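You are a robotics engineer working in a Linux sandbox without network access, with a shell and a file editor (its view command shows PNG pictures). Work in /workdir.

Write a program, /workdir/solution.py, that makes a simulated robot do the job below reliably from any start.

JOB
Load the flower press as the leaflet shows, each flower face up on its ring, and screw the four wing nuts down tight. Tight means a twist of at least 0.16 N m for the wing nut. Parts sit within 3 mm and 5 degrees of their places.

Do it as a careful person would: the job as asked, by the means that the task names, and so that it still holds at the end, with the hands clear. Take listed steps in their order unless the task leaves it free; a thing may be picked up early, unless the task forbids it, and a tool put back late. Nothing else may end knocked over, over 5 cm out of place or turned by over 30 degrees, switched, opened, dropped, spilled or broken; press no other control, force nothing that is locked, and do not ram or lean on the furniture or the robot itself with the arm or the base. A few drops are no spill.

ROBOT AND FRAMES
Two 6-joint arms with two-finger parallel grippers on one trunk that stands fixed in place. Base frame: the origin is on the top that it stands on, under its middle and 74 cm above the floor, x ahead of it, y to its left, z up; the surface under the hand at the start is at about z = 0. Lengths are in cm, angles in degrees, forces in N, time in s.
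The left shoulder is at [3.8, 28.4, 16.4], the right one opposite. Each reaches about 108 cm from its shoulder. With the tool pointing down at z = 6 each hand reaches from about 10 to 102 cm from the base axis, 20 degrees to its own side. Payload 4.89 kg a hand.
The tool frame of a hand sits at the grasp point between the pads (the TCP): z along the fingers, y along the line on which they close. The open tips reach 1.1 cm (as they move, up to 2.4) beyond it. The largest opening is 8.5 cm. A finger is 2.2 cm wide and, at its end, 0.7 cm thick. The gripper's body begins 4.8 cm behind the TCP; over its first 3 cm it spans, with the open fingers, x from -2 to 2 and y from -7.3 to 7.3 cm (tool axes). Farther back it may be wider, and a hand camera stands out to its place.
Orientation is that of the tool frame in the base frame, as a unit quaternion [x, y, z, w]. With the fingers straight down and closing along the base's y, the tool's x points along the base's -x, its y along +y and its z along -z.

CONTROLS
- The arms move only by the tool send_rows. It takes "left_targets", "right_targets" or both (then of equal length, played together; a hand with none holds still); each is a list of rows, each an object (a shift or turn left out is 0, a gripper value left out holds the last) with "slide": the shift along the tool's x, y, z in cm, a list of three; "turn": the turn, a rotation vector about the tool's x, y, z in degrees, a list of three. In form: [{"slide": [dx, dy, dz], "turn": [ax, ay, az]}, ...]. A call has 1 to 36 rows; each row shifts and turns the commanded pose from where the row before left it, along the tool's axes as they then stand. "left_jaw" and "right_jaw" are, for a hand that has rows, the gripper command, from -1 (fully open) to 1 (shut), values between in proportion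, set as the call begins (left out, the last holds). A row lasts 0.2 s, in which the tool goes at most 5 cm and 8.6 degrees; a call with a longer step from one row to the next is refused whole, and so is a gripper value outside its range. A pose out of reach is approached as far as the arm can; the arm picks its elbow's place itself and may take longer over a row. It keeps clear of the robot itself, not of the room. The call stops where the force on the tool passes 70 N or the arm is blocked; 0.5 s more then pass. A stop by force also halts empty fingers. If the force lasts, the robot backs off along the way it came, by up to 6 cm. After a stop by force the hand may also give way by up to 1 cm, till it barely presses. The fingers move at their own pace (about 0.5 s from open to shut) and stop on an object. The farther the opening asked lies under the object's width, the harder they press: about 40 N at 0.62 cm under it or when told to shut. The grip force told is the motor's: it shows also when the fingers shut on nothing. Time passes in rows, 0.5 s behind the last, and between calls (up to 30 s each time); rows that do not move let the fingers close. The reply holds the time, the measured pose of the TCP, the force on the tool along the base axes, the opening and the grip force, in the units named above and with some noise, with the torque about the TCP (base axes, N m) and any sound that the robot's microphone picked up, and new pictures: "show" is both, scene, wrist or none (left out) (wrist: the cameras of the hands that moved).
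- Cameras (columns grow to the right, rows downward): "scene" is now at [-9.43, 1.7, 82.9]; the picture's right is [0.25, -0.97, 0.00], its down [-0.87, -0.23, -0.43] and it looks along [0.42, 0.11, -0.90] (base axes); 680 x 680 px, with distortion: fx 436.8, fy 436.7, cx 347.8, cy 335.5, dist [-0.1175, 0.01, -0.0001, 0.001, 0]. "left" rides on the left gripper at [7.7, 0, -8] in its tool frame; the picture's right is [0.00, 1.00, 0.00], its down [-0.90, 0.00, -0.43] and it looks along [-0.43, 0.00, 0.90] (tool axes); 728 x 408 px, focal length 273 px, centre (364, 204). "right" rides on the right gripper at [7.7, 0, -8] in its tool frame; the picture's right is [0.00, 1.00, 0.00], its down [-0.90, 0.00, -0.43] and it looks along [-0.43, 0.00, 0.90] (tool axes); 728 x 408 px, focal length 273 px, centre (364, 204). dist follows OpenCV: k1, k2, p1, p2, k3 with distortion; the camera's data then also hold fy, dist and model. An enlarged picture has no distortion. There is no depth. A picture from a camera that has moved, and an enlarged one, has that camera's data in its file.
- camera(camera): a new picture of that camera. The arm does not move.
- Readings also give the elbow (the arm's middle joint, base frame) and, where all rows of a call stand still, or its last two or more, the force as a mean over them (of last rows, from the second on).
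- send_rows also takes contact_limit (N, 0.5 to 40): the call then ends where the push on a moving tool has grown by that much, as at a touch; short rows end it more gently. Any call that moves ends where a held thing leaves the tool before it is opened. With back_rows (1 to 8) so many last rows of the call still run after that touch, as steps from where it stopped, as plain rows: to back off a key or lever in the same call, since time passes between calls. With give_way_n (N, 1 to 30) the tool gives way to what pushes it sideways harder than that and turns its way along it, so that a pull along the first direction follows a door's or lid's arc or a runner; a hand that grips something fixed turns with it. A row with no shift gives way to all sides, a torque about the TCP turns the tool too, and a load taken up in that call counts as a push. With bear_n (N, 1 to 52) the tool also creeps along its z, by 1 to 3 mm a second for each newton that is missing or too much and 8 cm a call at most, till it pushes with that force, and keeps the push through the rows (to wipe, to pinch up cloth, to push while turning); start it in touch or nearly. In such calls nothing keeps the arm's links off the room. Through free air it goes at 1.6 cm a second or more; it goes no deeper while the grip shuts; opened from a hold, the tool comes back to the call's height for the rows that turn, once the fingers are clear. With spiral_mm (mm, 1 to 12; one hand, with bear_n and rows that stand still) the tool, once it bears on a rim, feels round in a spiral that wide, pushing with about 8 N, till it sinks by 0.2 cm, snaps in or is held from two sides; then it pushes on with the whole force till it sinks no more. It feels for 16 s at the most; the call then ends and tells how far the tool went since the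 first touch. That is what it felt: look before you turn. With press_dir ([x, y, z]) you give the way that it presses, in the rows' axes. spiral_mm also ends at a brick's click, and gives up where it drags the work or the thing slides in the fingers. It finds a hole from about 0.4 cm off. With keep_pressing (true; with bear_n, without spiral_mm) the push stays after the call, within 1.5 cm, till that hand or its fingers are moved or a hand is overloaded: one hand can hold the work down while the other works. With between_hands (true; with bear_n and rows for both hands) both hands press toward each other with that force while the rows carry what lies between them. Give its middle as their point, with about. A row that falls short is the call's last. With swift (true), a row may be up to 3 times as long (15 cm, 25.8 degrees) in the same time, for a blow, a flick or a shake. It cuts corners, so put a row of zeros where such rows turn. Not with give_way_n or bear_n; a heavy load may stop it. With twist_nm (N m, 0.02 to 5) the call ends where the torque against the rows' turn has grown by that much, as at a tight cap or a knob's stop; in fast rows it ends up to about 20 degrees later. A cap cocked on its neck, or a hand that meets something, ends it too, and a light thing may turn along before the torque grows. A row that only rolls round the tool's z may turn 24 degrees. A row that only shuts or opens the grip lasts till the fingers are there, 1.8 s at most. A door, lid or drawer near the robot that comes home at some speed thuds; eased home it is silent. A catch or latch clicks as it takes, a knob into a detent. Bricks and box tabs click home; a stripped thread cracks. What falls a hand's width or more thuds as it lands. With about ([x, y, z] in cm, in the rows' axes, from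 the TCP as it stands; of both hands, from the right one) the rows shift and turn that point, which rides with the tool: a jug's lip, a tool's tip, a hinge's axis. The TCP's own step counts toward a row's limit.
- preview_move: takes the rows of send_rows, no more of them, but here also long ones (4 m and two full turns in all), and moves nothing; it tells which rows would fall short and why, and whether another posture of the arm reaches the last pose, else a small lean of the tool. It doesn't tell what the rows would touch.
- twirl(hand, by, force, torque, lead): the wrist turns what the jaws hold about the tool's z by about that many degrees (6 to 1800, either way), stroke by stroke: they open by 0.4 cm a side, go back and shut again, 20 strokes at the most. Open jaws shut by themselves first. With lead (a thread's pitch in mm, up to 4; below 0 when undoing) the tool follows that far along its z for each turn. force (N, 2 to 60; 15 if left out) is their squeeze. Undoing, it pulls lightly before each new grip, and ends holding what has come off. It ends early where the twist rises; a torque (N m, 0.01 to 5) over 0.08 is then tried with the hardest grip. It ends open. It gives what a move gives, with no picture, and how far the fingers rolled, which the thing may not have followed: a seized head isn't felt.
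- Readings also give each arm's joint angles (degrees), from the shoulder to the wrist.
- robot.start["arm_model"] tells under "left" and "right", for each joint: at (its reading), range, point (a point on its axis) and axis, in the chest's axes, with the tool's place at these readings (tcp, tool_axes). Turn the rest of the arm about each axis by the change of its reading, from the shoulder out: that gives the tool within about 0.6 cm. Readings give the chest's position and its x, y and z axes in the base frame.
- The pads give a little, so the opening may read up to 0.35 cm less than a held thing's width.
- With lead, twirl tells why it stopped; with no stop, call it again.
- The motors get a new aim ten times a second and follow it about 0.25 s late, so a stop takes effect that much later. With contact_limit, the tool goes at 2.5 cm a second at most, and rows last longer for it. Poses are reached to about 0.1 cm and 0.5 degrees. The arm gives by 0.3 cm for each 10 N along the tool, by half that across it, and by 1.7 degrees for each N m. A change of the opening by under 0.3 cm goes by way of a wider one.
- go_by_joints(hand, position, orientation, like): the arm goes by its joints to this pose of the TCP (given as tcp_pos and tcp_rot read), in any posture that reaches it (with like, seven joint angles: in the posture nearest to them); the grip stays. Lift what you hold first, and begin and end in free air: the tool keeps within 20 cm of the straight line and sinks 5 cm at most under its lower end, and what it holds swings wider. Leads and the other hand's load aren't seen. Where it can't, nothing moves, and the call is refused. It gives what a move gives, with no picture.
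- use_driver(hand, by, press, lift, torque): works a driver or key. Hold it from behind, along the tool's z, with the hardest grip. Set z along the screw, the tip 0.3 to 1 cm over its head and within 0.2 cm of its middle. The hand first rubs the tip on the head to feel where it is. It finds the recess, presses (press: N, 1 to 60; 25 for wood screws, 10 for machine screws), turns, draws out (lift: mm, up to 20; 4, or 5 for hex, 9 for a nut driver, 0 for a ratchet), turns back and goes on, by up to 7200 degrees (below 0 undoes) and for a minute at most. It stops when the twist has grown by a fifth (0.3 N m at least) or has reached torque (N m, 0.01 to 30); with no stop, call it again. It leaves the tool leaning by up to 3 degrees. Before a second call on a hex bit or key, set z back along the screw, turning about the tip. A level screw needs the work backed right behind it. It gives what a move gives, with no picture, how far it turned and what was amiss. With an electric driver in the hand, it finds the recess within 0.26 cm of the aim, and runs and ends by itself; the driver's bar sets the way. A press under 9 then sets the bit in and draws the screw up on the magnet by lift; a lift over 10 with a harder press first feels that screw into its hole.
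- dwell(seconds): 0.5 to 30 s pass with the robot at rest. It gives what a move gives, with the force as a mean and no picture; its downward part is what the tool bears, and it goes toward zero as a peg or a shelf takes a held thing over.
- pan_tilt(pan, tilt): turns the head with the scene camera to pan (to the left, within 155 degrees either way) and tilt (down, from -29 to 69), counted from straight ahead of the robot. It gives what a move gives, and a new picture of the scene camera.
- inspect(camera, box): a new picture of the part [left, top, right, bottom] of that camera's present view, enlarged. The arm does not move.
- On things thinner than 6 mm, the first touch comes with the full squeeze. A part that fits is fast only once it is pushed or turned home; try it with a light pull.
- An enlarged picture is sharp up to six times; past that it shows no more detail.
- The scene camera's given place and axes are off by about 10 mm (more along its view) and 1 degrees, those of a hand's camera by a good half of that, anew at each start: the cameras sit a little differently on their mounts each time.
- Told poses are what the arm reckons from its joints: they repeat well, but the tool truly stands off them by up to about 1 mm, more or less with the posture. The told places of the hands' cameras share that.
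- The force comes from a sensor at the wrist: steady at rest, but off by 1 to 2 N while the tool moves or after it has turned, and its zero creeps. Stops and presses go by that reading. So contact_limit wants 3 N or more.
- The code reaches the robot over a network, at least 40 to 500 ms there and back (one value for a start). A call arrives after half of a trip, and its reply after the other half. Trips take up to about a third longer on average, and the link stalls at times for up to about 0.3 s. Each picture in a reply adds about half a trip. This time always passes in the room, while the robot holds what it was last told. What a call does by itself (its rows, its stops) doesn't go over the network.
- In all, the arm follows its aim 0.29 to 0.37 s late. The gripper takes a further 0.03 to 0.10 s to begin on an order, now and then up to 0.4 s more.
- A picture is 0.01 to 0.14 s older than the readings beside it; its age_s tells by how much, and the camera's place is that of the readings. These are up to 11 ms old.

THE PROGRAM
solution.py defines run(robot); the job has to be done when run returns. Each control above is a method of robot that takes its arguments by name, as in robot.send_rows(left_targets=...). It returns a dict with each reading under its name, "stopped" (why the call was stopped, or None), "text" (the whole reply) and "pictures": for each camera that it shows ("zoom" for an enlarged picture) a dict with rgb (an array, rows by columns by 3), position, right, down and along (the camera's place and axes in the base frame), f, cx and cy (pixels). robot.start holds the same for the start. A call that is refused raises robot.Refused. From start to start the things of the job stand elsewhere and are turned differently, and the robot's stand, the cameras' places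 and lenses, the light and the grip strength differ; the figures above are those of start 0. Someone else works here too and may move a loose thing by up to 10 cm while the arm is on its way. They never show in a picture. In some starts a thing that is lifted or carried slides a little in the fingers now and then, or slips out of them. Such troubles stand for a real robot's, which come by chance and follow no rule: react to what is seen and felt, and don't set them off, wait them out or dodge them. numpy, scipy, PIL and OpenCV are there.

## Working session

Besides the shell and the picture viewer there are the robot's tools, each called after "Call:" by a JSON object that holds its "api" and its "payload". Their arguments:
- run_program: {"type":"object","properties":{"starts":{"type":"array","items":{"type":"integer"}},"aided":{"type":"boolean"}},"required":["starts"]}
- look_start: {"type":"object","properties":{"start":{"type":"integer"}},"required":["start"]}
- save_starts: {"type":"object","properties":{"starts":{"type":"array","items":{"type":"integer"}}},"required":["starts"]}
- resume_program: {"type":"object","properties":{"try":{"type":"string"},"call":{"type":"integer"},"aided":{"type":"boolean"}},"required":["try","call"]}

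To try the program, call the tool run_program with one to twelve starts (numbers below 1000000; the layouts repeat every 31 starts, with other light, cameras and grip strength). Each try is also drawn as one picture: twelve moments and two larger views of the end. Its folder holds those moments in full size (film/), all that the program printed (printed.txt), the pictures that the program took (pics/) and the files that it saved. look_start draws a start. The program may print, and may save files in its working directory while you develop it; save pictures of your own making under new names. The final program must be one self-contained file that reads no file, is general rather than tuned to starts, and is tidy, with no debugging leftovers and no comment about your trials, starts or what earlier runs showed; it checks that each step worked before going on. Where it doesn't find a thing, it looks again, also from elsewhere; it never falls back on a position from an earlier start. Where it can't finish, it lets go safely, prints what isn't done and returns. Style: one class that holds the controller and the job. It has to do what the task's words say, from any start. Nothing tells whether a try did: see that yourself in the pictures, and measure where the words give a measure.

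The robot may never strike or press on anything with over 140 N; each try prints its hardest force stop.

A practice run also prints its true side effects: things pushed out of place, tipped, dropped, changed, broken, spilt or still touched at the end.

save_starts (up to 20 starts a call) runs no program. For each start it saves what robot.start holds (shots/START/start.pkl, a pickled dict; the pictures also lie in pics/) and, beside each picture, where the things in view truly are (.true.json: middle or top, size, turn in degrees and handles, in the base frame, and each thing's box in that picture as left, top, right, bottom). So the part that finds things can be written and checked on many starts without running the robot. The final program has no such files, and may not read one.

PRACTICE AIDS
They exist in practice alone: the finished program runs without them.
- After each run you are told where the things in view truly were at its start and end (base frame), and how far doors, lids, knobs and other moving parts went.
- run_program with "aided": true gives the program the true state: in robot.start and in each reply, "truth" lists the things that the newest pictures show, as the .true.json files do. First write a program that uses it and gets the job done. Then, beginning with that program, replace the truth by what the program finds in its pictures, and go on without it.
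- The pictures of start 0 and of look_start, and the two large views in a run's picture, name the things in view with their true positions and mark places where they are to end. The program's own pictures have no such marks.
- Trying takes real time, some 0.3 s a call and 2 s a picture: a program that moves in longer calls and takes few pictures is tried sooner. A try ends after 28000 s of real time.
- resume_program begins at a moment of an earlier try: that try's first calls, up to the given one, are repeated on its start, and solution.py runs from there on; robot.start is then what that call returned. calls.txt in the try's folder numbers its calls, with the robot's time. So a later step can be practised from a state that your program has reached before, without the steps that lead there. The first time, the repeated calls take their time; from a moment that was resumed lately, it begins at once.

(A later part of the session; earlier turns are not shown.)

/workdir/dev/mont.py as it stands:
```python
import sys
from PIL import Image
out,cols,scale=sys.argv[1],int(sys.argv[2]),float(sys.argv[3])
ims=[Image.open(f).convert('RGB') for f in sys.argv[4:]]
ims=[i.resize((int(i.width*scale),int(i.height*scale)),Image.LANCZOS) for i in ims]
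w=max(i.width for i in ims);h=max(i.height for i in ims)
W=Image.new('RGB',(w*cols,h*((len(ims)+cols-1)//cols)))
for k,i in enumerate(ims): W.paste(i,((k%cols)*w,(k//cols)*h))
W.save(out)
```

```bash
cd /workdir; cat src/40_survey.py src/50_pads.py
```

```text
    # -------------------------------------------------------------- survey

    def note(self, kind, pose):
        """Keeps a thing in mind, or corrects the place of one that is known already."""
        if kind in ("pad", "board"):
            self.forget(*[block for block in self.known("block") if self.gap(block.pose, pose)[0] < 4])
        for thing in self.known(kind):
            if self.gap(thing.pose, pose)[0] < 2.4:
                thing.pose = pose
                return thing
        self.things.append(SimpleNamespace(kind=kind, pose=pose))
        return self.things[-1]

    def known(self, kind):
        return [thing for thing in self.things if thing.kind == kind]

    def forget(self, *gone):
        self.things = [thing for thing in self.things if not any(thing is other for other in gone)]

    def heading(self, hand, point):
        """Direction from an arm's foot to a point."""
        x, y, _ = np.asarray(point) - self.arms[hand].points[0]
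        return np.degrees(np.arctan2(y, x))

    def parking(self, hand):
        """Where a hand waits: high up, and swung outward as far as the other hand needs."""
        x, y, _ = self.arms[hand].points[0]
        swung = self.flat((x, y, 0), np.sign(y) * self.swing)
        return swung @ self.pointing_down((30 + self.swing / 4.5, 3 * np.sign(y), 40))

    def park(self, hand):
        if self.gap(self.pose(hand), self.parking(hand))[0] > 2:
            self.travel(hand, self.parking(hand))

    def take_over(self, hand):
        """Gets the other hand out of the way."""
        self.park(OTHER[hand])
        self.busy = hand

    def overview(self):
        """Finds the press and the tall things near it with the head camera."""
        for hand in self.arms:
            self.slide(hand, (0, 0, max(0, 38 - self.pose(hand)[2, 3])), step=4)
        for hand in self.arms:
            self.park(hand)
        pan, tilt = self.now["head pan, tilt"]
        for turn in (20, -20, 0, None):
            view = self.look("scene")
            bases = self.find_bases(view)
            if bases:
                break
            if turn is None:
                raise RuntimeError("the press is nowhere to be seen")
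            self.call("pan_tilt", pan=pan + turn, tilt=tilt - 4)
        for pose in self.find_pots(view):
            self.note("pot", pose)
        for pose in self.find_leaflets(view):
            self.note("leaflet", pose)
            self.note("wall", self.flat(self.apply(pose, (LEAFLET_LENGTH, 0, 0))))
        seen = self.fit([view], "base", self.on_level(bases[0], BASE_TOP, view), reaches=(1.0, 0.6))[0]
        self.stack, self.bolts = self.note("stack", seen), self.note("bolts", seen)

    def on_level(self, pose, height, view):
        """pose moved along the line of sight to a height."""
        camera = view.pose[:3, 3]
        return self.flat(camera + (pose[:3, 3] - camera) * (height - camera[2]) / (pose[2, 3] - camera[2]),
                         self.yaw_of(pose))

    def calibrate(self, hand):
        """Looks at the press from several sides; solves for its place and for how the camera sits."""
        press = self.stack.pose
        home = self.heading(hand, press[:3, 3])
        views, traces = [], []
        for turn, height, ahead, aside in ((0, 36, 8, 0), (-120, 26, 6, 6), (-120, 26, 10, -7), (0, 24, 6, -7),
                                           (0, 24, 6, 7), (120, 26, 10, 7), (120, 26, 6, -6), (60, 22, 5, 0)):
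            place = press[:3, 3] + self.spin(UP, home + turn) @ (self.mounts[hand][0, 3] - ahead, aside, 0)
            goal = self.pointing_down((*place[:2], height + self.mounts[hand][2, 3]), home + turn)
            if self.clearance(hand, [goal]) < 1.5 or not self.way_to(hand, goal):
                continue
            self.travel(hand, goal)
            view = self.zoom(hand, press[:3, 3], 13)
            for base in self.find_bases(view)[:1]:
                base, share = self.fit([view], "base", base, FREE, (0.4, 0.2, 0.15))
                if share > 0.5 and self.gap(base, press)[0] < 6:
                    views.append(view)
                    traces.append(self.trace(view, self.models["base"], base, 0.15))
                    press = self.on_level(base, BASE_TOP, view)
        if len(views) < 4:
            raise RuntimeError(f"the {hand} camera does not get a clear view of the press")

        def errors(change):
            correction, pose = self.nudged(np.eye(4), change[:6]), self.nudged(press, change[6:] @ np.eye(6)[LEVEL])
            return np.concatenate([self.misfit(traced, view.told @ correction, pose)
                                   for traced, view in zip(traces, views)] + [change[:6] * 0.01])

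        change = np.zeros(9)
        for scale in (0.5, 0.05):
            change = least_squares(errors, change, loss="soft_l1", f_scale=scale).x
        self.corrections[hand] = self.nudged(np.eye(4), change[:6])
        self.press[hand] = self.nudged(press, change[6:] @ np.eye(6)[LEVEL])
        self.debug("calibrate", hand, len(views), change[:6], self.press[hand][:3, 3], self.yaw_of(self.press[hand]), np.median(np.abs(errors(change))))
        shift = self.press[hand][:3, 3] - self.stack.pose[:3, 3]
        for thing in self.known("leaflet") + self.known("wall") + self.known("pot"):
            thing.pose = self.shifted(thing.pose, shift)
        self.stack.pose = self.bolts.pose = self.press[hand]

    def calibrate_head(self):
        """Corrects the head camera's pose so that it sees the press where the hands found it."""
        press = self.press["scene"] = self.bolts.pose
        view = self.zoom("scene", press[:3, 3], 15)
        bases = self.find_bases(view)
        if not bases:
            raise RuntimeError("the head camera does not get a clear view of the press")
        base = self.fit([view], "base", bases[0], FLOATING, (0.4, 0.2, 0.15))[0]
        traced = self.trace(view, self.models["base"], base, 0.15)

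        def errors(change):
            return np.concatenate([self.misfit(traced, self.nudged(view.told, change), press), change * 0.15])

        change = np.zeros(6)
        for scale in (1.0, 0.1):
            change = least_squares(errors, change, loss="soft_l1", f_scale=scale).x
        self.corrections["scene"] = self.nudged(np.eye(4), change)
        self.debug("head", change, np.median(np.abs(errors(change))))

    def in_press(self, pose):
        """Whether a pose lies over the base or its tabs."""
        x, y, _ = np.abs(self.apply(np.linalg.inv(self.bolts.pose), pose[:3, 3]))
        return max(x, y) < BASE_HALF or (x < 1.5 and y < BASE_HALF + 2.5)

    def take_stock(self, view):
        """Notes the loose things in a whole picture, but not what is in the press or drawn on the leaflet."""
        chart = self.table_chart(view, 0)
        elsewhere = self.paper(chart) | ~self.table_top(chart)
        for kind, finder in self.finders.items():
            for pose in finder(view):
                behind = np.linalg.norm(chart.places - self.on_level(pose, 0, view)[:3, 3], axis=2) < 0.5
                heights = np.linspace(BASE_TOP, self.stack.pose[2, 3], 3)
                if not (elsewhere[behind].any() or any(self.in_press(self.on_level(pose, z, view)) for z in heights)):
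                    self.note(kind, pose)
        if not self.known("pot"):
            for pose in self.find_pots(view):
                self.note("pot", pose)

    def look_down(self, hand, target, height, yaw=None, slant=0):
        """Puts a hand's camera straight over a point; False if there is no room for that."""
        yaw = self.heading(hand, target) if yaw is None else yaw
        for turn in (0, 45, -45, 90, -90, 180):
            goal = self.viewpoint(hand, (*target[:2], height), yaw + turn, slant)
            if self.clearance(hand, [goal]) > 1.5 and self.way_to(hand, goal):
                self.travel(hand, goal)
                return True
        return False

    def survey(self, hand, spots=((4, 8, 180), (-12, 18, 0), (8, 32, 90)), height=44):
        """Looks over the hand's half of the table from above."""
        self.take_over(hand)
        side = np.sign(self.arms[hand].points[0][1])
        for ahead, aside, yaw in spots:
            if self.look_down(hand, self.bolts.pose[:3, 3] + (ahead, aside * side, 0), height, yaw * side):
                self.take_stock(self.look(hand))

    def stock(self, kind):
        """The known parts of a kind; if there are none, they are looked for from farther and from nearer."""
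        closer = [(ahead, aside, 0) for ahead, aside in product((-14, 14), (10, 30, 48))]
        if not self.known(kind):
            self.swing = SWINGS[-1]
            for hand in (self.busy, OTHER[self.busy]):
                self.park(hand)
            self.take_stock(self.look("scene"))
            self.swing = 0
        for hand, options in product((self.busy, OTHER[self.busy]), ({}, {"spots": closer, "height": 30})):
            if not self.known(kind):
                self.survey(hand, **options)
        self.require(self.known(kind), f"no loose {kind} is to be seen")
        return self.known(kind)

    def get_ready(self):
        self.things = []
        self.overview()
        for hand in ("right", "left"):
            self.calibrate(hand)
            self.survey(hand)
            self.park(hand)
        self.calibrate_head()
        for first, second in combinations(self.known("washer"), 2):
            x, y, _ = second.pose[:3, 3] - first.pose[:3, 3]
            if abs(np.hypot(x, y) - WASHER_SPACING) < 0.4:
                self.rail = np.degrees(np.arctan2(y, x))
        self.debug([(t.kind, *t.pose[:2, 3].round().astype(int).tolist()) for t in self.things], self.rail)

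    # ---------------------------------------------------------------- pads

    def pinch_pose(self, side, flip, lift, tilt, depth, opening, pivot):
        """Tool pose whose lower finger carries the edge of a pad.

        side is the pad's frame when it lies flat: origin under its middle, x away from the hand. The
        pad is raised by the angle lift about a line pivot beyond its middle, the fingers slope by
        tilt and reach depth past the edge. flip picks the side of the hand that the camera is on.
        """
        edge = np.array([pivot, 0, 0]) + self.spin((0, 1, 0), lift) @ (-PAD_HALF - pivot, 0, 0)
        along, _, across = self.spin((0, 1, 0), tilt).T
        position = edge + across * opening / 2 - along * (self.tip_reach(opening) - depth)
        return side @ self.frame(position, np.array([np.cross(flip * across, along), flip * across, along]).T)

    def scoop_path(self, pad, turn, flip):
        """Tool poses that bring a finger under a pad's overhanging edge and raise that edge."""
        side = self.flat((*pad[:2, 3], BLOCK_TOP), self.yaw_of(pad) + turn)
        under = self.pinch_pose(side, flip, -1.5, 45, 2.0, SCOOP_OPENING, BLOCK_HALF)
        outside = self.shifted(under, -2.7 * side[:3, 0])
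        raised = [self.pinch_pose(side, flip, lift, tilt, depth, SCOOP_OPENING, BLOCK_HALF)
                  for lift, tilt, depth in ((2, 42, 2.2), (7, 37, 2.5), (12, 31, 2.9))]
        pinched = self.pinch_pose(side, flip, PAD_LIFT, PAD_LIFT, 3.3, PAD_THICK, BLOCK_HALF)
        return [self.shifted(outside, 5 * UP), outside, under, *raised, pinched, self.shifted(pinched, 6 * UP)]

    def lowering_path(self, side, flip, depth):
        """Tool poses that let the raised edge of a pad down and slide the finger out from under it."""
        return [self.pinch_pose(side @ self.frame((-back, 0, 0)), flip, lift, tilt, min(depth, most), LOWER_OPENING, PAD_HALF)
                for lift, tilt, most, back in ((19, 27, 2, 0.15), (14, 33, 1.6, 0.25), (10, 38, 1.4, 0.3), (7, 42, 1.2, 0.35),
                                               (4.5, 45, 0.8, 0.35), (3, 45, 0.3, 0.35), (2.5, 45, -1, 0.35))]

    def pad_seat(self, hand, turn, height):
        return self.press[hand] @ self.flat((0, 0, height - BASE_TOP), turn)

    def tilted_pad(self, seat):
        """Pose of a pad's upper face when its far edge stands on a seat and its near edge is raised."""
        return self.nudged(seat, (PAD_HALF, 0, 0, 0, PAD_LIFT, 0)) @ self.frame((-PAD_HALF, 0, PAD_THICK))

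    def pad_grip(self, flip):
        """The usual pose of a pinched pad in the tool's frame, and spheres that cover the pad."""
        grip = np.linalg.inv(self.pinch_pose(np.eye(4), flip, PAD_LIFT, PAD_LIFT, PAD_DEPTH, PAD_THICK, PAD_HALF))
        grip = grip @ self.tilted_pad(np.eye(4))
        spots = [(x, y, -PAD_THICK / 2) for x, y in product(np.linspace(-6.6, 6.6, 7), repeat=2) if abs(x) + abs(y) < 11.5]
        return grip, np.c_[self.apply(grip, spots), np.full(len(spots), 0.9)]

    def pad_hover(self, seat, grip):
        shift = (BOLT_TOP + 1.5 - seat[2, 3]) * UP - 0.55 * seat[:3, 0]
        return self.shifted(self.tilted_pad(seat), shift) @ np.linalg.inv(grip)

    def plan_pad(self, pads, height):
        """The pad, hand and sides that leave the most room for taking, carrying and laying it."""
        plans = []
        for hand, flip in product(self.arms, (1, -1)):
            seats = []
            for turn in (0, 90, 180, 270):
                seat = self.pad_seat(hand, turn, height)
                hover = self.pad_hover(seat, self.pad_grip(flip)[0])
                path = self.line(hover, *self.lowering_path(seat, flip, PAD_DEPTH))
                room = self.clearance(hand, path, LOWER_OPENING, (self.stack, "table", "parked"), -0.5)
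                if room > -0.5:
                    seats.append((min(room, self.in_view(hand, hover, seat[:3, 3]) - 4), seat, hover))
            for pad, turn in product(pads, (0, 90, 180, 270)):
                path = self.scoop_path(pad.pose, turn, flip)
                steps = self.line(*path[:3], *path[-2:])
                if self.clearance(hand, steps, SCOOP_OPENING, (pad, "parked"), -0.6) > -0.6:
                    free = self.clearance(hand, steps, SCOOP_OPENING, (pad, "table", "parked"))
                    for room, seat, hover in seats:
                        change = np.abs(self.inverse(hand, hover) - self.inverse(hand, path[-1])).max()
                        plans.append(SimpleNamespace(merit=min(room, free, 1.5) - change / 200, pad=pad, hand=hand,
                                                     flip=flip, turn=turn, seat=seat, hover=hover, path=path))
        for plan in sorted(plans, key=lambda plan: -plan.merit)[:30]:
            hand = plan.hand
            self.take_over(hand)
            self.load[hand] = self.pad_grip(plan.flip)[1]
            carry = next(self.routes(hand, plan.path[-1], plan.hover, PAD_THICK, (plan.pad,)), None)
            self.load[hand] = NO_LOAD
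            lowering = self.lowering_path(self.shifted(plan.seat, -0.3 * UP - 0.5 * plan.seat[:3, 0]), plan.flip, PAD_DEPTH)
            if carry and self.way_to(hand, *plan.path, *carry[1:], *lowering, opening=SCOOP_OPENING):
                return plan
        raise RuntimeError("no hand has room to take a pad to the press")

    def seen_by_head(self, hand, expected, free):
        """A pad's pose near the press as the head camera sees it, in the reckoning of a hand, or None."""
        to_head = self.press["scene"] @ np.linalg.inv(self.press[hand])
        expected = to_head @ expected
        view = self.zoom("scene", expected[:3, 3], 10)
        for pose in self.find_rings(self.chart(view, expected, 10, 0.12)):
            turn = self.wrap(self.yaw_of(np.linalg.inv(expected) @ pose), 90)
            pose, share = self.fit([view], "pad", self.frame(pose[:3, 3], expected[:3, :3] @ self.spin(UP, turn)), free)
            self.debug("head sees", share)
            if share > 0.5:
                return np.linalg.inv(to_head) @ pose
        return None

    def pinch_pad(self, plan):
        """Measures a pad on its block, slips a finger under its edge and lifts it."""
        hand, pad = plan.hand, plan.pad
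        self.travel(hand, plan.path[0], SCOOP_OPENING)
        expected = self.flat((*pad.pose[:2, 3], BLOCK_TOP + PAD_THICK), self.yaw_of(pad.pose))
        pose, share = self.fit([self.zoom(hand, pad.pose[:3, 3], 8)], "pad", expected)
        self.debug("close", share, self.coordinates(pose))
        if share < 0.5:
            self.forget(pad)
            raise RuntimeError("a pad is not where it was")
        pad.pose = pose
        path = self.scoop_path(pose, plan.turn, plan.flip)
        self.move(hand, *path[:2], contact_limit=10)
        self.require(not self.now["stopped"] and not self.move(hand, path[2], step=0.8, contact_limit=8),
                     "a finger does not get under the pad")
        self.move(hand, *path[3:-1], step=1.3, swing=4)
        grip, spheres = self.pad_grip(plan.flip)
        self.held = SimpleNamespace(hand=hand, kind="pad", pose=grip, width=PAD_THICK, back=path[:-3:-1],
                                    opening=SCOOP_OPENING, away=path[-3::-1])
        self.set_jaws(hand, 0)
        self.move(hand, path[-1], step=1.5)
        pad.kind, pad.pose = "block", self.shifted(pose, -PAD_THICK * UP)
        self.require(self.still_held(hand), "the pad did not come along")
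        self.load[hand] = spheres

    def lower_pad(self, hand, seat):
        """Lets the far edge of the held pad down between the bolts; False if it catches on them."""
        rise = BOLT_TOP - seat[2, 3]
        for stages in ((rise, 0.55), (1.5, 0.35)), ((0.25, 0.1),):
            seen = self.seen_by_head(hand, self.pose(hand) @ self.held.pose, LEVEL)
            self.require(seen is not None, "the head camera does not see the held pad")
            self.debug("grip change", self.coordinates(np.linalg.inv(self.pose(hand) @ self.held.pose) @ seen))
            self.held.pose = np.linalg.inv(self.pose(hand)) @ seen
            for height, back in stages:
                goal = self.shifted(self.tilted_pad(seat), height * UP - back * seat[:3, 0]) @ np.linalg.inv(self.held.pose)
                self.move(hand, goal, step=0.5, swing=3, contact_limit=5)
                show(self, hand, "down")
                if self.gap(self.pose(hand), goal)[0] > 0.5:
                    return False
        return True

    def lay_pad(self):
        top = self.stack.pose[2, 3]
        plan = self.plan_pad(self.stock("pad"), self.level)
        hand, seat = plan.hand, plan.seat
        self.debug("plan", plan.merit, hand, plan.pad.pose[:2, 3], plan.flip, plan.turn, self.yaw_of(seat))
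        self.pinch_pad(plan)
        self.travel(hand, plan.hover)
        for tries_left in (2, 1, 0):
            if self.lower_pad(hand, seat):
                break
            self.slide(hand, (plan.hover[2, 3] - self.pose(hand)[2, 3]) * UP)
            self.require(tries_left, "the pad catches on the bolts")
        tips = self.apply(np.linalg.inv(self.held.pose), (0, 0, self.tip_reach(PAD_THICK)))
        path = self.lowering_path(seat @ self.frame((0, tips[1], top - self.level)), plan.flip, PAD_HALF + tips[0] + 0.2)
        self.release(hand, LOWER_OPENING)
        self.move(hand, *path, step=0.6, swing=4)
        self.move(hand, self.shifted(path[-1], 7 * UP - 3 * seat[:3, 0]), step=2)
        place = self.pad_seat(hand, 0, top + PAD_THICK)
        seen = self.seen_by_head(hand, place, FREE)
        self.require(seen is not None, "the pad is not to be seen in the press")
        error = self.coordinates(np.linalg.inv(place) @ seen)
        self.debug("laid pad", error)
        self.require(np.abs(error[:3]).max() < 0.5 and np.abs(error[3:]).max() < 4, "the pad lies askew in the press")
        self.level = top + PAD_THICK
        self.stack.pose = self.shifted(self.stack.pose, PAD_THICK * UP)
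```

```bash
cd /workdir; cat src/55_pick.py src/60_board.py
```

```text
    # ------------------------------------------------- gripping from above

    def grip_pose(self, grip, pose, yaw, lean=0):
        """Tool pose for a grip on a part; a finger that leans reaches down with its corner."""
        size = GRIPS[grip]
        corner = pose[:3, 3] + self.spin(UP, yaw) @ (FINGER_HALF * np.cos(np.radians(2 * lean)), 0, -size.depth)
        return self.pointing_down(corner, yaw, lean) @ self.frame((FINGER_HALF, 0, -self.tip_reach(size.width)))

    def lookouts(self, grip, pose, yaw, lean=0):
        """Two tool poses above a part: one with the camera over it, one ready to go down."""
        ready = self.shifted(self.grip_pose(grip, pose, yaw, lean), (8 if grip == "board" else 4.5) * UP)
        return [self.shifted(ready, self.spin(UP, yaw) @ (self.mounts["left"][0, 3], 0, 5)), ready]

    def grips(self, thing, lean=0):
        """Grips and yaws for a part: a washer across its rail, a nut by its wing tips or, to move it, by its boss."""
        yaw = self.yaw_of(thing.pose)
        if thing.kind == "nut" and lean:
            return [(grip, yaw + turn + half) for grip, turn in (
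                ("boss", 0), ("boss", 25), ("boss", -25), ("nut", 90), ("nut", 78), ("nut", 102)) for half in (0, 180)]
        if thing.kind == "nut":
            return [("nut", yaw + 90), ("nut", yaw + 270)]
        if thing.kind == "washer" and self.rail is not None and abs(thing.pose[2, 3] - WASHER_TOP) < 0.3:
            return [("washer", self.rail), ("washer", self.rail + 180)]
        return [(thing.kind, turn) for turn in range(0, 360, 30)]

    def pick_plans(self, things, leans):
        """Ways to grip one of the parts, those with enough room and little travel first."""
        plans = []
        for thing, hand, lean in product(things, self.arms, leans):
            for grip, yaw in self.grips(thing, lean):
                path = [*self.lookouts(grip, thing.pose, yaw, lean), self.grip_pose(grip, thing.pose, yaw, lean)]
                room = self.clearance(hand, self.line(*path), GRIPS[grip].width + 1.2, (thing, self.stack, "table", "parked"), -1)
                roll = abs(self.wrap(yaw - self.heading(hand, thing.pose[:3, 3])))
                merit = min(room, 1.5) - self.gap(self.pose(hand), path[0])[0] / 200 - roll / 500 + lean / 60
                if room > -1:
                    plans.append(SimpleNamespace(merit=merit, room=room, thing=thing, hand=hand, grip=grip, yaw=yaw,
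                                                 lean=lean, path=path))
        return sorted(plans, key=lambda plan: -plan.merit)

    def plan_pick(self, things):
        """A way to grip a part, upright if there is room for that; strays in the press come first."""
        things = [thing for thing in things if self.in_press(thing.pose)] or things
        leans = [(0,), LEANS] if things[0].kind in ("washer", "nut") else [(0,)]
        for least, some, self.swing in product((0, -1), leans, SWINGS):
            for plan in self.pick_plans(things, some)[:12]:
                if plan.room > least:
                    self.take_over(plan.hand)
                    if self.way_to(plan.hand, *plan.path):
                        return plan
        raise RuntimeError(f"no hand has room to grip a {things[0].kind}")

    def refine(self, view, kind, pose):
        """A part's exact pose at the height of a rough one, and how well it fits."""
        if kind == "nut":
            pose, share = self.find_flat_ring(view, pose, BORE_RADIUS, BOSS_RADIUS, 0.8)
            return pose, 1.6 * share
        if kind == "board":
            return self.fit([view], kind, pose, FLOATING, (0.4, 0.2, 0.15))
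        return self.fit([view], kind, pose, [0, 1], (0.45, 0.3, 0.2, 0.2))

    def sight(self, hand, thing, within):
        """The camera's place and the part's pose in an enlarged picture, if the part is about where it was."""
        grip, best = GRIPS[thing.kind], (0.45, None)
        view = self.zoom(hand, thing.pose[:3, 3], 12 if thing.kind == "board" else 3.2 + within)
        for height in (thing.pose[2, 3], *np.add(grip.rests, grip.face)):
            expected = self.on_level(thing.pose, height, view)
            for pose in self.finders[thing.kind](view, height):
                if self.gap(pose, expected)[0] < within + 1:
                    pose, share = self.refine(view, thing.kind, pose)
                    self.debug("sight", thing.kind, share, pose[:3, 3], self.yaw_of(pose))
                    best = max(best, (share, pose), key=lambda fit: fit[0])
            if best[0] > 0.7:
                break
        return view.pose[:3, 3], best[1]

    def locate(self, hand, thing, yaw, lean=0):
        """Measures a part from two sides and ends above it; a part that isn't there is forgotten."""
        rays = []
        for index, within in enumerate((2.0, 1.5)):
            self.travel(hand, self.lookouts(thing.kind, thing.pose, yaw, lean)[index], GRIPS[thing.kind].width + 1.2)
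            camera, pose = self.sight(hand, thing, within)
            if pose is None:
                self.forget(thing)
                raise RuntimeError(f"a {thing.kind} is not where it was")
            rays.append((camera, pose[:3, 3] - camera))
            thing.pose = self.flat(pose[:3, 3], self.yaw_of(thing.pose if index else pose))
        (first, along), (second, across) = rays
        lengths = np.linalg.lstsq(np.c_[along, -across], second - first, rcond=None)[0]
        point = first + lengths[0] * along
        miss = np.linalg.norm(point - second - lengths[1] * across)
        self.debug("locate", thing.kind, point, "miss", miss)
        self.require(miss < 0.25 and abs(point[2] - thing.pose[2, 3]) < 1.2, f"a {thing.kind} moved while it was measured")
        thing.pose = self.flat(point, self.yaw_of(thing.pose))

    def close_on_flower(self, hand, opening):
        """Shuts the fingers in short steps until they just bear on a flower; more would crush it."""
        for tighter in np.arange(7) * 0.03:
            self.set_jaws(hand, opening - tighter + 0.33)
            self.set_jaws(hand, opening - tighter)
            if self.now[hand + "_finger_force"] >= 0.45:
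                return

    def take_up(self, plan):
        """Measures a part, grips it and lifts it."""
        thing, hand, kind, grip = plan.thing, plan.hand, plan.thing.kind, GRIPS[plan.grip]
        self.debug("pick", kind, hand, thing.pose[:3, 3], plan.grip, plan.yaw, plan.lean, plan.room, self.swing)
        yaw = plan.yaw - self.yaw_of(thing.pose)
        self.locate(hand, thing, plan.yaw, plan.lean)
        yaw = plan.yaw + self.wrap(yaw + self.yaw_of(thing.pose) - plan.yaw, 180) * (kind == "nut")
        goal = self.grip_pose(plan.grip, thing.pose, yaw, plan.lean)
        self.move(hand, self.shifted(goal, (4 if kind == "board" else 2.5) * UP), opening=grip.width + 0.7 - plan.lean / 100)
        self.require(not self.move(hand, self.shifted(goal, 0.9 * UP), step=0.5, contact_limit=5), f"the way to a {kind} is blocked")
        if self.move(hand, goal, step=0.15, contact_limit=4):
            self.slide(hand, 0.06 * UP)
        else:
            self.settle(hand, goal[:3, 3], 0.08, 2)
        if kind in FLOWERS:
            self.close_on_flower(hand, grip.width - grip.squeeze)
        else:
            self.set_jaws(hand, grip.width - grip.squeeze)
        show(self, hand, "gripped")
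        here, above = self.pose(hand), self.shifted(self.pose(hand), 4 * UP)
        self.held = SimpleNamespace(hand=hand, kind=kind, pose=np.linalg.inv(here) @ thing.pose, width=grip.width,
                                    back=[above, here], opening=grip.width + 0.8, away=[above])
        self.slide(hand, 4 * UP, step=1.5)
        self.require(self.still_held(hand), f"the {kind} did not come along")
        self.forget(thing)
        if kind == "board" and thing.pose[2, 3] > BLOCK_TOP:
            self.note("block", self.shifted(thing.pose, -BOARD_THICK * UP))
        if kind == "washer" and not plan.lean and abs(thing.pose[2, 3] - WASHER_TOP) < 0.3:
            self.rail_places.append(self.flat(thing.pose[:3, 3], yaw))
        spots = [(x, y, -0.6) for x, y in product(np.linspace(-7.2, 7.2, 7), repeat=2)] if kind == "board" else [ORIGIN]
        radius = 1.1 if kind == "board" else GRIPS[kind].width / 2
        self.load[hand] = np.c_[self.apply(self.held.pose, spots), np.full(len(spots), radius)]

    def set_aside(self, plan):
        """Sets a part that was taken with a leaning hand down where an upright one can grip it."""
        hand, kind = plan.hand, plan.thing.kind
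        if kind == "washer":
            places = [place @ self.flat(ORIGIN, half) for place in self.rail_places for half in (0, 180)]
        else:
            places = [block.pose @ self.flat(BOSS_HEIGHT * UP, turn) for block in self.known("block") for turn in range(0, 360, 45)]
        goals = [self.pointing_down(place[:3, 3], self.yaw_of(place), plan.lean) @ self.frame(-self.held.pose[:3, 3])
                 for place in places]
        rooms = [min(self.clearance(hand, [self.shifted(goal, 2 * UP)]), 1.0) - self.gap(self.pose(hand), goal) @ np.array([0.005, 0.002])
                 for goal in goals]
        goals = (goals[index] for index in np.argsort(rooms)[::-1] if rooms[index] > -1)
        goal = next((goal for goal in goals if self.way_to(hand, self.shifted(goal, 4 * UP), goal)), None)
        self.require(goal is not None, f"there is no place to set a {kind} down")
        self.travel(hand, self.shifted(goal, 4 * UP))
        self.require(self.still_held(hand), f"the {kind} has slipped out")
        self.move(hand, self.shifted(goal, 0.8 * UP), step=1.0)
        self.move(hand, goal, step=0.15, contact_limit=4)
        pose = self.pose(hand) @ self.held.pose
        self.note(kind, self.flat(pose[:3, 3], self.yaw_of(pose)))
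        self.release(hand, self.held.opening)
        self.slide(hand, 5 * UP, step=1.5)

    def pick(self, kind):
        """Takes up a part with an upright hand and gives that hand."""
        for _ in range(3):
            plan = self.plan_pick(self.stock(kind))
            self.take_up(plan)
            if not plan.lean:
                return plan.hand
            self.set_aside(plan)
        raise RuntimeError(f"no {kind} lies where it can be gripped upright")

    def still_held(self, hand):
        """Whether the part is between the fingers; measures anew where it is in them."""
        held = self.held
        if held is None or held.hand != hand or abs(self.width(hand) - held.width) > 0.3:
            return False
        if held.kind == "pad":
            return True
        expected = self.pose(hand) @ held.pose
        view = self.zoom(hand, expected[:3, 3], 12 if held.kind == "board" else 2.4)
        if held.kind == "board":
            pose, share = self.fit([view], "board", expected, FREE)
        else:
            pose, share = self.refine(view, held.kind, expected)
        self.debug("in hand", held.kind, share, self.coordinates(np.linalg.inv(expected) @ pose))
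        if share > 0.4:
            held.pose = np.linalg.inv(self.pose(hand)) @ pose
        return share > 0.4

    def release(self, hand, opening):
        self.held, self.load[hand] = None, NO_LOAD
        self.set_jaws(hand, opening)

    def best_yaw(self, hand, kind, pose, yaws, measuring=False):
        """The yaw that leaves the most room at a place in the press; measuring needs room for a look from above."""
        def path(yaw):
            goal = self.grip_pose(kind, pose, yaw)
            return [*self.lookouts(kind, pose, yaw)[:measuring], self.shifted(goal, 7 * UP), goal]

        def merit(yaw):
            room = self.clearance(hand, path(yaw), GRIPS[kind].width + 0.8, (self.stack, "table"))
            return min(room, 1.5) - abs(self.wrap(yaw - self.heading(hand, pose[:3, 3]))) / 500

        for yaw in sorted(yaws, key=merit, reverse=True):
            if self.way_to(hand, *path(yaw)):
                return yaw
        raise RuntimeError(f"the {hand} hand has no room at the place for a {kind}")

    def hold_over(self, hand, point, height):
        """Brings the middle of the held part straight over a point, with the TCP at a height."""
        position = np.array([*(point - self.pose(hand)[:3, :3] @ self.held.pose[:3, 3])[:2], height])
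        self.slide(hand, position - self.pose(hand)[:3, 3] + 0.2 * UP)
        self.settle(hand, position, 0.04, 4)

    def view_of_stack(self):
        """An enlarged picture of the stack from straight above, past the fingers of the hand that is at work."""
        middle = self.pad_seat(self.busy, 0, self.level)[:3, 3]
        self.require(self.look_down(self.busy, middle, self.level + 25, slant=-13), "there is no room to look at the press")
        return self.zoom(self.busy, middle, 10.5)

    def note_strays(self, view, kind, places, within):
        """Notes the parts that lie on the stack, but not in one of the places."""
        self.forget(*[thing for thing in self.known(kind) if self.in_press(thing.pose)])
        for pose in self.finders[kind](view, self.level + GRIPS[kind].face):
            pose, share = self.refine(view, kind, pose)
            if share > 0.5 and self.in_press(pose) and all(np.hypot(*(pose[:3, 3] - place)[:2]) > within for place in places):
                self.debug("stray", kind, pose[:3, 3])
                self.note(kind, pose)

    # ------------------------------------------------------------- flowers

    def flower_place(self, hand, corner):
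        """Where a flower's heart belongs: midway between its ring and that ring's place in the press."""
        seat, offset = self.pad_seat(hand, 0, self.level + HEART_HEIGHT), np.array([*corner, 0]) * RING_OFFSET
        return (self.apply(seat @ self.pad_shift, offset) + self.apply(seat, offset)) / 2

    def bare_rings(self, kind, corners):
        """Looks at the top pad and gives the rings that have no flower on their middle."""
        view, seat = self.view_of_stack(), self.pad_seat(self.busy, 0, self.level)
        pad, share = self.fit([view], "pad", seat)
        if share > 0.4:
            self.pad_shift = np.linalg.inv(seat) @ pad
        places = {corner: self.flower_place(self.busy, corner) for corner in corners}
        fits = {corner: self.refine(view, kind, self.flat(place)) for corner, place in places.items()}
        self.debug("rings", share, self.coordinates(self.pad_shift), [(round(share, 2), (pose[:2, 3] - places[c][:2]).round(2).tolist()) for c, (pose, share) in fits.items()])
        filled = [corner for corner, (pose, share) in fits.items()
                  if share > 0.6 and np.linalg.norm(pose[:3, 3] - places[corner]) < 0.17]
        self.note_strays(view, kind, [places[corner] for corner in filled], 1.0)
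        return [corner for corner in corners if corner not in filled]

    def lay_flower(self, kind, corner):
        hand, grip = self.pick(kind), GRIPS[kind]
        place = self.flower_place(hand, corner)
        turns = np.degrees(np.arctan2(corner[1], corner[0])) + np.array([0, 180]) if any(corner) else np.arange(0, 360, 45)
        yaw = self.best_yaw(hand, kind, self.flat(place), self.yaw_of(self.press[hand]) + turns)
        goal = self.grip_pose(kind, self.flat(place), yaw)
        self.travel(hand, self.shifted(goal, (BOLT_TOP + 3 - self.level) * UP))
        self.move(hand, self.shifted(goal, 1.8 * UP), step=1.5)
        self.require(self.still_held(hand), f"the {kind} has slipped out")
        self.hold_over(hand, place, self.level + 0.12 + max(self.tip_reach(grip.width), self.held.pose[2, 3] + HEART_HEIGHT))
        self.release(hand, grip.width + 0.7)
        self.slide(hand, 8 * UP, step=2)
        self.stack.pose = self.shifted(self.stack.pose, (self.level + FLOWER_THICK - self.stack.pose[2, 3]) * UP)

    # ----------------------------------------------------------- top board

    def lay_board(self):
        hand = self.pick("board")
        seat = self.pad_seat(hand, 0, self.level + BOARD_THICK)
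        square = self.yaw_of(seat) + self.yaw_of(self.pose(hand)) + 180 - self.yaw_of(self.pose(hand) @ self.held.pose)
        load, self.load[hand] = self.load[hand], NO_LOAD
        seat = seat @ self.flat(ORIGIN, self.best_yaw(hand, "board", seat, square + np.arange(0, 360, 90)) - square)
        self.load[hand], rise = load, BOLT_TOP - self.level
        self.travel(hand, self.shifted(seat, (rise + 2.5) * UP) @ np.linalg.inv(self.held.pose))
        for offset in ((0, 0, 0), (0, 0, 0), (0.15, 0, 0), (-0.15, 0, 0), (0, 0.15, 0), (0, -0.15, 0), None):
            self.require(offset and self.still_held(hand), "the top board does not go over the bolts")
            goal = self.shifted(seat, (rise + 0.4) * UP + offset) @ np.linalg.inv(self.held.pose)
            self.move(hand, goal, step=0.7, swing=2)
            self.settle(hand, goal[:3, 3], 0.05, 4)
            self.slide(hand, -(rise + 0.7) * UP, step=0.15, contact_limit=7)
            short = (self.pose(hand) @ self.held.pose)[2, 3] - seat[2, 3]
            self.debug("board short", short)
            if short < 0.4:
                break
            self.slide(hand, (rise + 1 - short) * UP)
        self.release(hand, GRIPS["board"].width + 1.5)
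        self.slide(hand, 7 * UP, step=2)
        self.level += BOARD_THICK
        self.stack.pose = self.shifted(self.stack.pose, BOARD_THICK * UP)
        self.note("lid", self.stack.pose)
```

```bash
cd /workdir; cat src/65_bolts.py src/80_job.py dev/off.py dev/pm.py
```

```text
    # ---------------------------------------------------- washers and nuts

    def on_bolt(self, hand, corner, height):
        return self.apply(self.press[hand], (*np.multiply(corner, BOLT_OFFSET), height - BASE_TOP))

    def thread_on(self, hand, corner, depth):
        """Measures a bolt's tip and slips the held washer or nut over it, at least 0.4 cm and at most depth."""
        kind, grip = self.held.kind, GRIPS[self.held.kind]
        tip = self.on_bolt(hand, corner, BOLT_TOP)
        place = self.flat(tip + grip.face * UP)
        yaw = self.best_yaw(hand, kind, self.shifted(place, 3 * UP), self.heading(hand, tip) + np.arange(0, 360, 45), True)
        self.travel(hand, self.lookouts(kind, place, yaw)[0])
        seen, share = self.find_flat_ring(self.zoom(hand, tip, 1.2), self.flat(tip), 0, BOLT_TIP_RADIUS, 0.35)
        self.debug("tip", share, seen[:3, 3] - tip)
        tip = seen[:3, 3] if share > 0.35 else tip
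        self.move(hand, self.shifted(self.grip_pose(kind, place, yaw), 2 * UP))
        for offset in ((0, 0, 0), (0, 0, 0), (0.12, 0, 0), (-0.12, 0, 0), (0, 0.12, 0), (0, -0.12, 0)):
            self.require(self.still_held(hand), f"the {kind} has slipped out")
            touching = BOLT_TOP + grip.face + self.held.pose[2, 3]
            self.hold_over(hand, tip + offset, touching + 0.45)
            self.slide(hand, -(depth + 0.45) * UP, step=0.12, contact_limit=4)
            reached = touching - self.pose(hand)[2, 3]
            self.debug("threaded", kind, reached)
            if reached > 0.4:
                self.release(hand, grip.width + 0.8)
                self.slide(hand, 4 * UP, step=2)
                return
            self.held.pose[2, 3] -= reached
            self.slide(hand, 1.0 * UP)
        raise RuntimeError(f"the {kind} does not go over its bolt")

    def bare_bolts(self):
        """Looks at the top board and gives the bolts that have no washer round them."""
        view = self.view_of_stack()
        places = {corner: self.on_bolt(self.busy, corner, self.level + WASHER_THICK) for corner in CROSSWISE}
        fits = {corner: self.refine(view, "washer", self.flat(place)) for corner, place in places.items()}
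        self.debug("bolts", [(round(share, 2), (pose[:2, 3] - places[c][:2]).round(2).tolist()) for c, (pose, share) in fits.items()])
        self.note_strays(view, "washer", places.values(), 1.2)
        return [corner for corner, (pose, share) in fits.items()
                if share < 0.5 or np.linalg.norm(pose[:3, 3] - places[corner]) > 0.25]

    def lay_washer(self, corner):
        hand = self.pick("washer")
        below = max(self.tip_reach(GRIPS["washer"].width) - self.held.pose[2, 3] - WASHER_THICK, 0)
        self.thread_on(hand, corner, BOLT_TOP - self.level - below - 0.2)

    def bolts_without_nuts(self):
        """Looks at the top board and gives the bolts that have no nut on them."""
        view = self.view_of_stack()
        self.forget(*self.known("fitted nut"))
        places = {corner: self.on_bolt(self.busy, corner, BOLT_TOP) for corner in CROSSWISE}
        bare = []
        for corner, place in places.items():
            chart = self.chart(view, self.flat(place), 0.8, 0.05)
            self.debug("brass", chart.yellow.mean())
            if chart.yellow.mean() > 0.25:
                self.note("fitted nut", self.flat(place))
            else:
                bare.append(corner)
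        self.note_strays(view, "nut", places.values(), 1.5)
        return bare

    def lay_nut(self, corner):
        self.thread_on(self.pick("nut"), corner, 1.0)

    def stroke_start(self, hand, nut):
        """A tool pose on a nut's wing tips from which the wrist can make half a turn and more."""
        def room(yaw):
            poses = [self.grip_pose("nut", nut.pose, yaw - turn) for turn in range(-10, 231, 20)]
            return self.clearance(hand, poses, NUT_OPENING, (self.stack, self.bolts, *self.known("fitted nut")))
        yaw = max((yaw for _, yaw in self.grips(nut)), key=room)
        return self.grip_pose("nut", nut.pose, yaw), yaw

    def twist(self, hand):
        """The twist on the tool at rest, against a clockwise turn."""
        return self.call("dwell", seconds=0.5)[hand + "_torque"][2]

    def screw_down(self, corner):
        """Runs a nut down by half turns, then draws it tight in small steps."""
        hand, firmly = self.busy, GRIPS["nut"].width - 0.7
        nut = SimpleNamespace(kind="nut", pose=self.flat(self.on_bolt(hand, corner, BOLT_TOP + 0.2)))
        yaws = self.heading(hand, nut.pose[:3, 3]) + np.arange(0, 360, 45)
        self.locate(hand, nut, self.best_yaw(hand, "nut", self.shifted(nut.pose, 3 * UP), yaws, True))
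        start, yaw = self.stroke_start(hand, nut)
        self.travel(hand, self.shifted(start, 3.5 * UP), NUT_OPENING)
        self.require(not self.move(hand, start, step=0.5, contact_limit=5), "the way to a nut's wings is blocked")
        self.settle(hand, start[:3, 3], 0.04, 4)
        height, seated = start[2, 3], start[2, 3] - nut.pose[2, 3] + self.level + WASHER_THICK + BOSS_HEIGHT
        while True:
            self.require(height > seated - 0.35, "a nut turns without getting tight")
            slack = self.now[hand + "_torque"][2]
            self.require(self.set_jaws(hand, firmly) > firmly + 0.5, "the fingers miss a nut's wing tips")
            near = height < seated + 0.15
            stopped = self.roll(hand, 180, 6 if near else 23, THREAD_PITCH / 2, twist_nm=0.17 if near else 0.22)
            self.debug("stroke", height - seated, self.width(hand), self.now[hand + "_finger_force"], self.now[hand + "_torque"][2] - slack, self.now[hand + "_wrist_force"], (stopped or "")[:50])
            if stopped and self.draw_tight(hand, slack):
                break
            turned = self.wrap(yaw + 180 - self.yaw_of(self.pose(hand)) - 170) + 170
            height -= THREAD_PITCH * turned / 360
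            self.set_jaws(hand, NUT_OPENING)
            self.roll(hand, -180, sink=self.pose(hand)[2, 3] - height)
            self.require(abs(turned - 180) < 20, "a nut binds on its thread")
        self.require(height < seated + 0.25, "a nut is stuck above its washer")
        self.slide(hand, 4 * UP, step=2)

    def draw_tight(self, hand, slack):
        """Turns the gripped nut on until the twist is reached, and lets go; False if the twist doesn't rise."""
        twists = []
        while len(twists) < 20 and max(twists, default=0) < slack + AIMED_TWIST:
            self.roll(hand, 2.0)
            twists.append(self.twist(hand))
        self.set_jaws(hand, NUT_OPENING)
        free = self.twist(hand)
        self.debug("tight", np.round(twists, 2), slack, free)
        return max(twists) - max(slack, free) >= LEAST_TWIST

    # ----------------------------------------------------------------- job

    def let_go(self):
        """Puts back what is held, opens the fingers and draws the working hand clear."""
        hand, held = self.busy, self.held
        away = [self.nudged(self.pose(hand), (0, 0, -4, 0, 0, 0))]
        if self.still_held(hand):
            try:
                self.travel(hand, held.back[0])
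                self.move(hand, held.back[1], step=0.4, contact_limit=5)
                away = held.away
            except (RuntimeError, self.robot.Refused):
                self.slide(hand, -self.pose(hand)[2, 3] * UP, step=0.5, contact_limit=5)
                away = [self.nudged(self.pose(hand), (0, 0, -4, 0, 0, 0))]
        self.release(hand, held.opening if held else self.width(hand) + 0.8)
        self.move(hand, *away, step=1.3, swing=4)
        self.slide(hand, max(0, 16 - self.pose(hand)[2, 3]) * UP, step=2)

    def recover(self):
        """After a setback: frees the hand and looks at what now lies below it."""
        self.let_go()
        if self.busy in self.press and self.look_down(self.busy, self.pose(self.busy)[:3, 3] * (1, 1, 0), 34):
            self.take_stock(self.look(self.busy))

    def attempt(self, step, *arguments):
        for _ in range(TRIES - 1):
            try:
                return step(*arguments)
            except (RuntimeError, self.robot.Refused) as trouble:
                print(f"Trying again: {trouble}")
                self.debug("SETBACK", trouble)
                self.recover()
        return step(*arguments)

    def fill(self, empty_places, put):
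        """Puts parts in until a look shows none of their places empty."""
        def put_next():
            empty = empty_places()
            if empty:
                put(empty[0])
            return not empty

        self.require(any(self.attempt(put_next) for _ in range(4 + TRIES)), "the parts do not stay in their places")

    def work(self):
        pad = partial(self.attempt, self.lay_pad)
        steps = [
            ("finding the press and its parts", partial(self.attempt, self.get_ready)),
            ("the first pad", pad),
            ("the daisies", partial(self.fill, partial(self.bare_rings, "daisy", CORNERS), partial(self.lay_flower, "daisy"))),
            ("the second pad", pad),
            ("the gerbera", partial(self.fill, partial(self.bare_rings, "gerbera", [(0, 0)]), partial(self.lay_flower, "gerbera"))),
            ("the third pad", pad),
            ("the top board", partial(self.attempt, self.lay_board)),
            ("the washers", partial(self.fill, self.bare_bolts, self.lay_washer)),
            ("putting on the wing nuts", partial(self.fill, self.bolts_without_nuts, self.lay_nut)),
            *[(f"tightening wing nut {number}", partial(self.attempt, self.screw_down, corner))
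              for number, corner in enumerate(CROSSWISE, 1)],
        ]
        steps = steps[getattr(self, "skip", 0):]
        try:
            while steps:
                steps[0][1]()
                self.skip = getattr(self, "skip", 0) + 1; checkpoint(self, f"s{self.skip}")
                steps.pop(0)
            print("The press is loaded and its four wing nuts are tight.")
        except (RuntimeError, self.robot.Refused) as trouble:
            print(f"Stopped: {trouble}. Not done: {', '.join(name for name, _ in steps)}.")
            self.let_go()
        for hand in (self.busy, OTHER[self.busy]):
            with suppress(RuntimeError, self.robot.Refused):
                self.park(hand)


def run(robot):
    FlowerPress(robot).work()
import glob,json,pickle,numpy as np
src=''.join(open(f).read() for f in sorted(glob.glob('/workdir/src/[0-8]*.py')))
exec(compile(src,'sol','exec'))
class Fake:
    class Refused(Exception): pass
    def __init__(s,n): s.start=pickle.load(open(f'/workdir/shots/{n}/start.pkl','rb'))
def things(n):
    T={}
    for c in ['scene','left','right']:
        for t in json.load(open(f'/workdir/shots/{n}/pics/000_{c}.true.json'))['things']: T[(t['name'],tuple(t['centre']))]=t
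    return list(T.values())
from PIL import Image
def load(path):
    j=json.load(open(path[:-4]+'.json')); j['rgb']=np.array(Image.open(path).convert('RGB')); return j
def replay(run):
    """FlowerPress on a finished run's start pictures."""
    n=int(run.rstrip('/').split('start')[-1]); f=Fake(n if n<16 else 0)
    f.start['pictures']={c:load(f'{run}/pics/000_{c}.png') for c in('scene','left','right')}
    return FlowerPress(f)
np.set_printoptions(precision=2,suppress=True,linewidth=200)
FlowerPress.debug=lambda s,*a: print(*[round(float(x),3) if isinstance(x,(float,np.floating)) else x for x in a])
def from_ck(path):
    d=pickle.load(open(path,'rb')); f=Fake(0); st=d.pop('start'); [p.update(rgb=np.zeros(p['rgb'],np.uint8)) for p in st['pictures'].values() if isinstance(p['rgb'],tuple)]; f.start.update(st); s=FlowerPress(f); s.whole['scene'].told=d.pop('told',None); s.__dict__.update(d); return s

def put(s,h,pose,w=8.5):
    j=s.inverse(h,pose); a=np.zeros(7); a[s.arms[h].real]=j
    s.now[h+'_joint angles']=a; s.now[h+'_tcp_pos']=pose[:3,3]; s.now[h+'_tcp_rot']=Rotation.from_matrix(pose[:3,:3]).as_quat(); s.now[h+'_width']=w
def parked(s):
    for h in s.arms:
        put(s,h,s.parking(h))
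def pic(run,call):
    calls=[int(l.split()[0][1:]) for l in open(f'{run}/text.txt') if l.split()[1] in('inspect','camera','pan_tilt')]
    fs=sorted((f for f in glob.glob(f'{run}/pics/*.png') if '/000_' not in f),key=lambda f:int(f.split('/')[-1].split('_')[0]))
    assert len(fs)==len(calls),(len(fs),len(calls))
    return fs[max(i for i,c in enumerate(calls) if c<=call)]
# pm.py cols scale run:call ...
import sys,subprocess
exec(open('/workdir/dev/off.py').read())
fs=[pic('runs/'+a.split(':')[0],int(c)) for a in sys.argv[3:] for c in a.split(':')[1].split(',')]
print(fs); subprocess.run(['python3','dev/mont.py','/tmp/m.png',*sys.argv[1:3],*fs])
```

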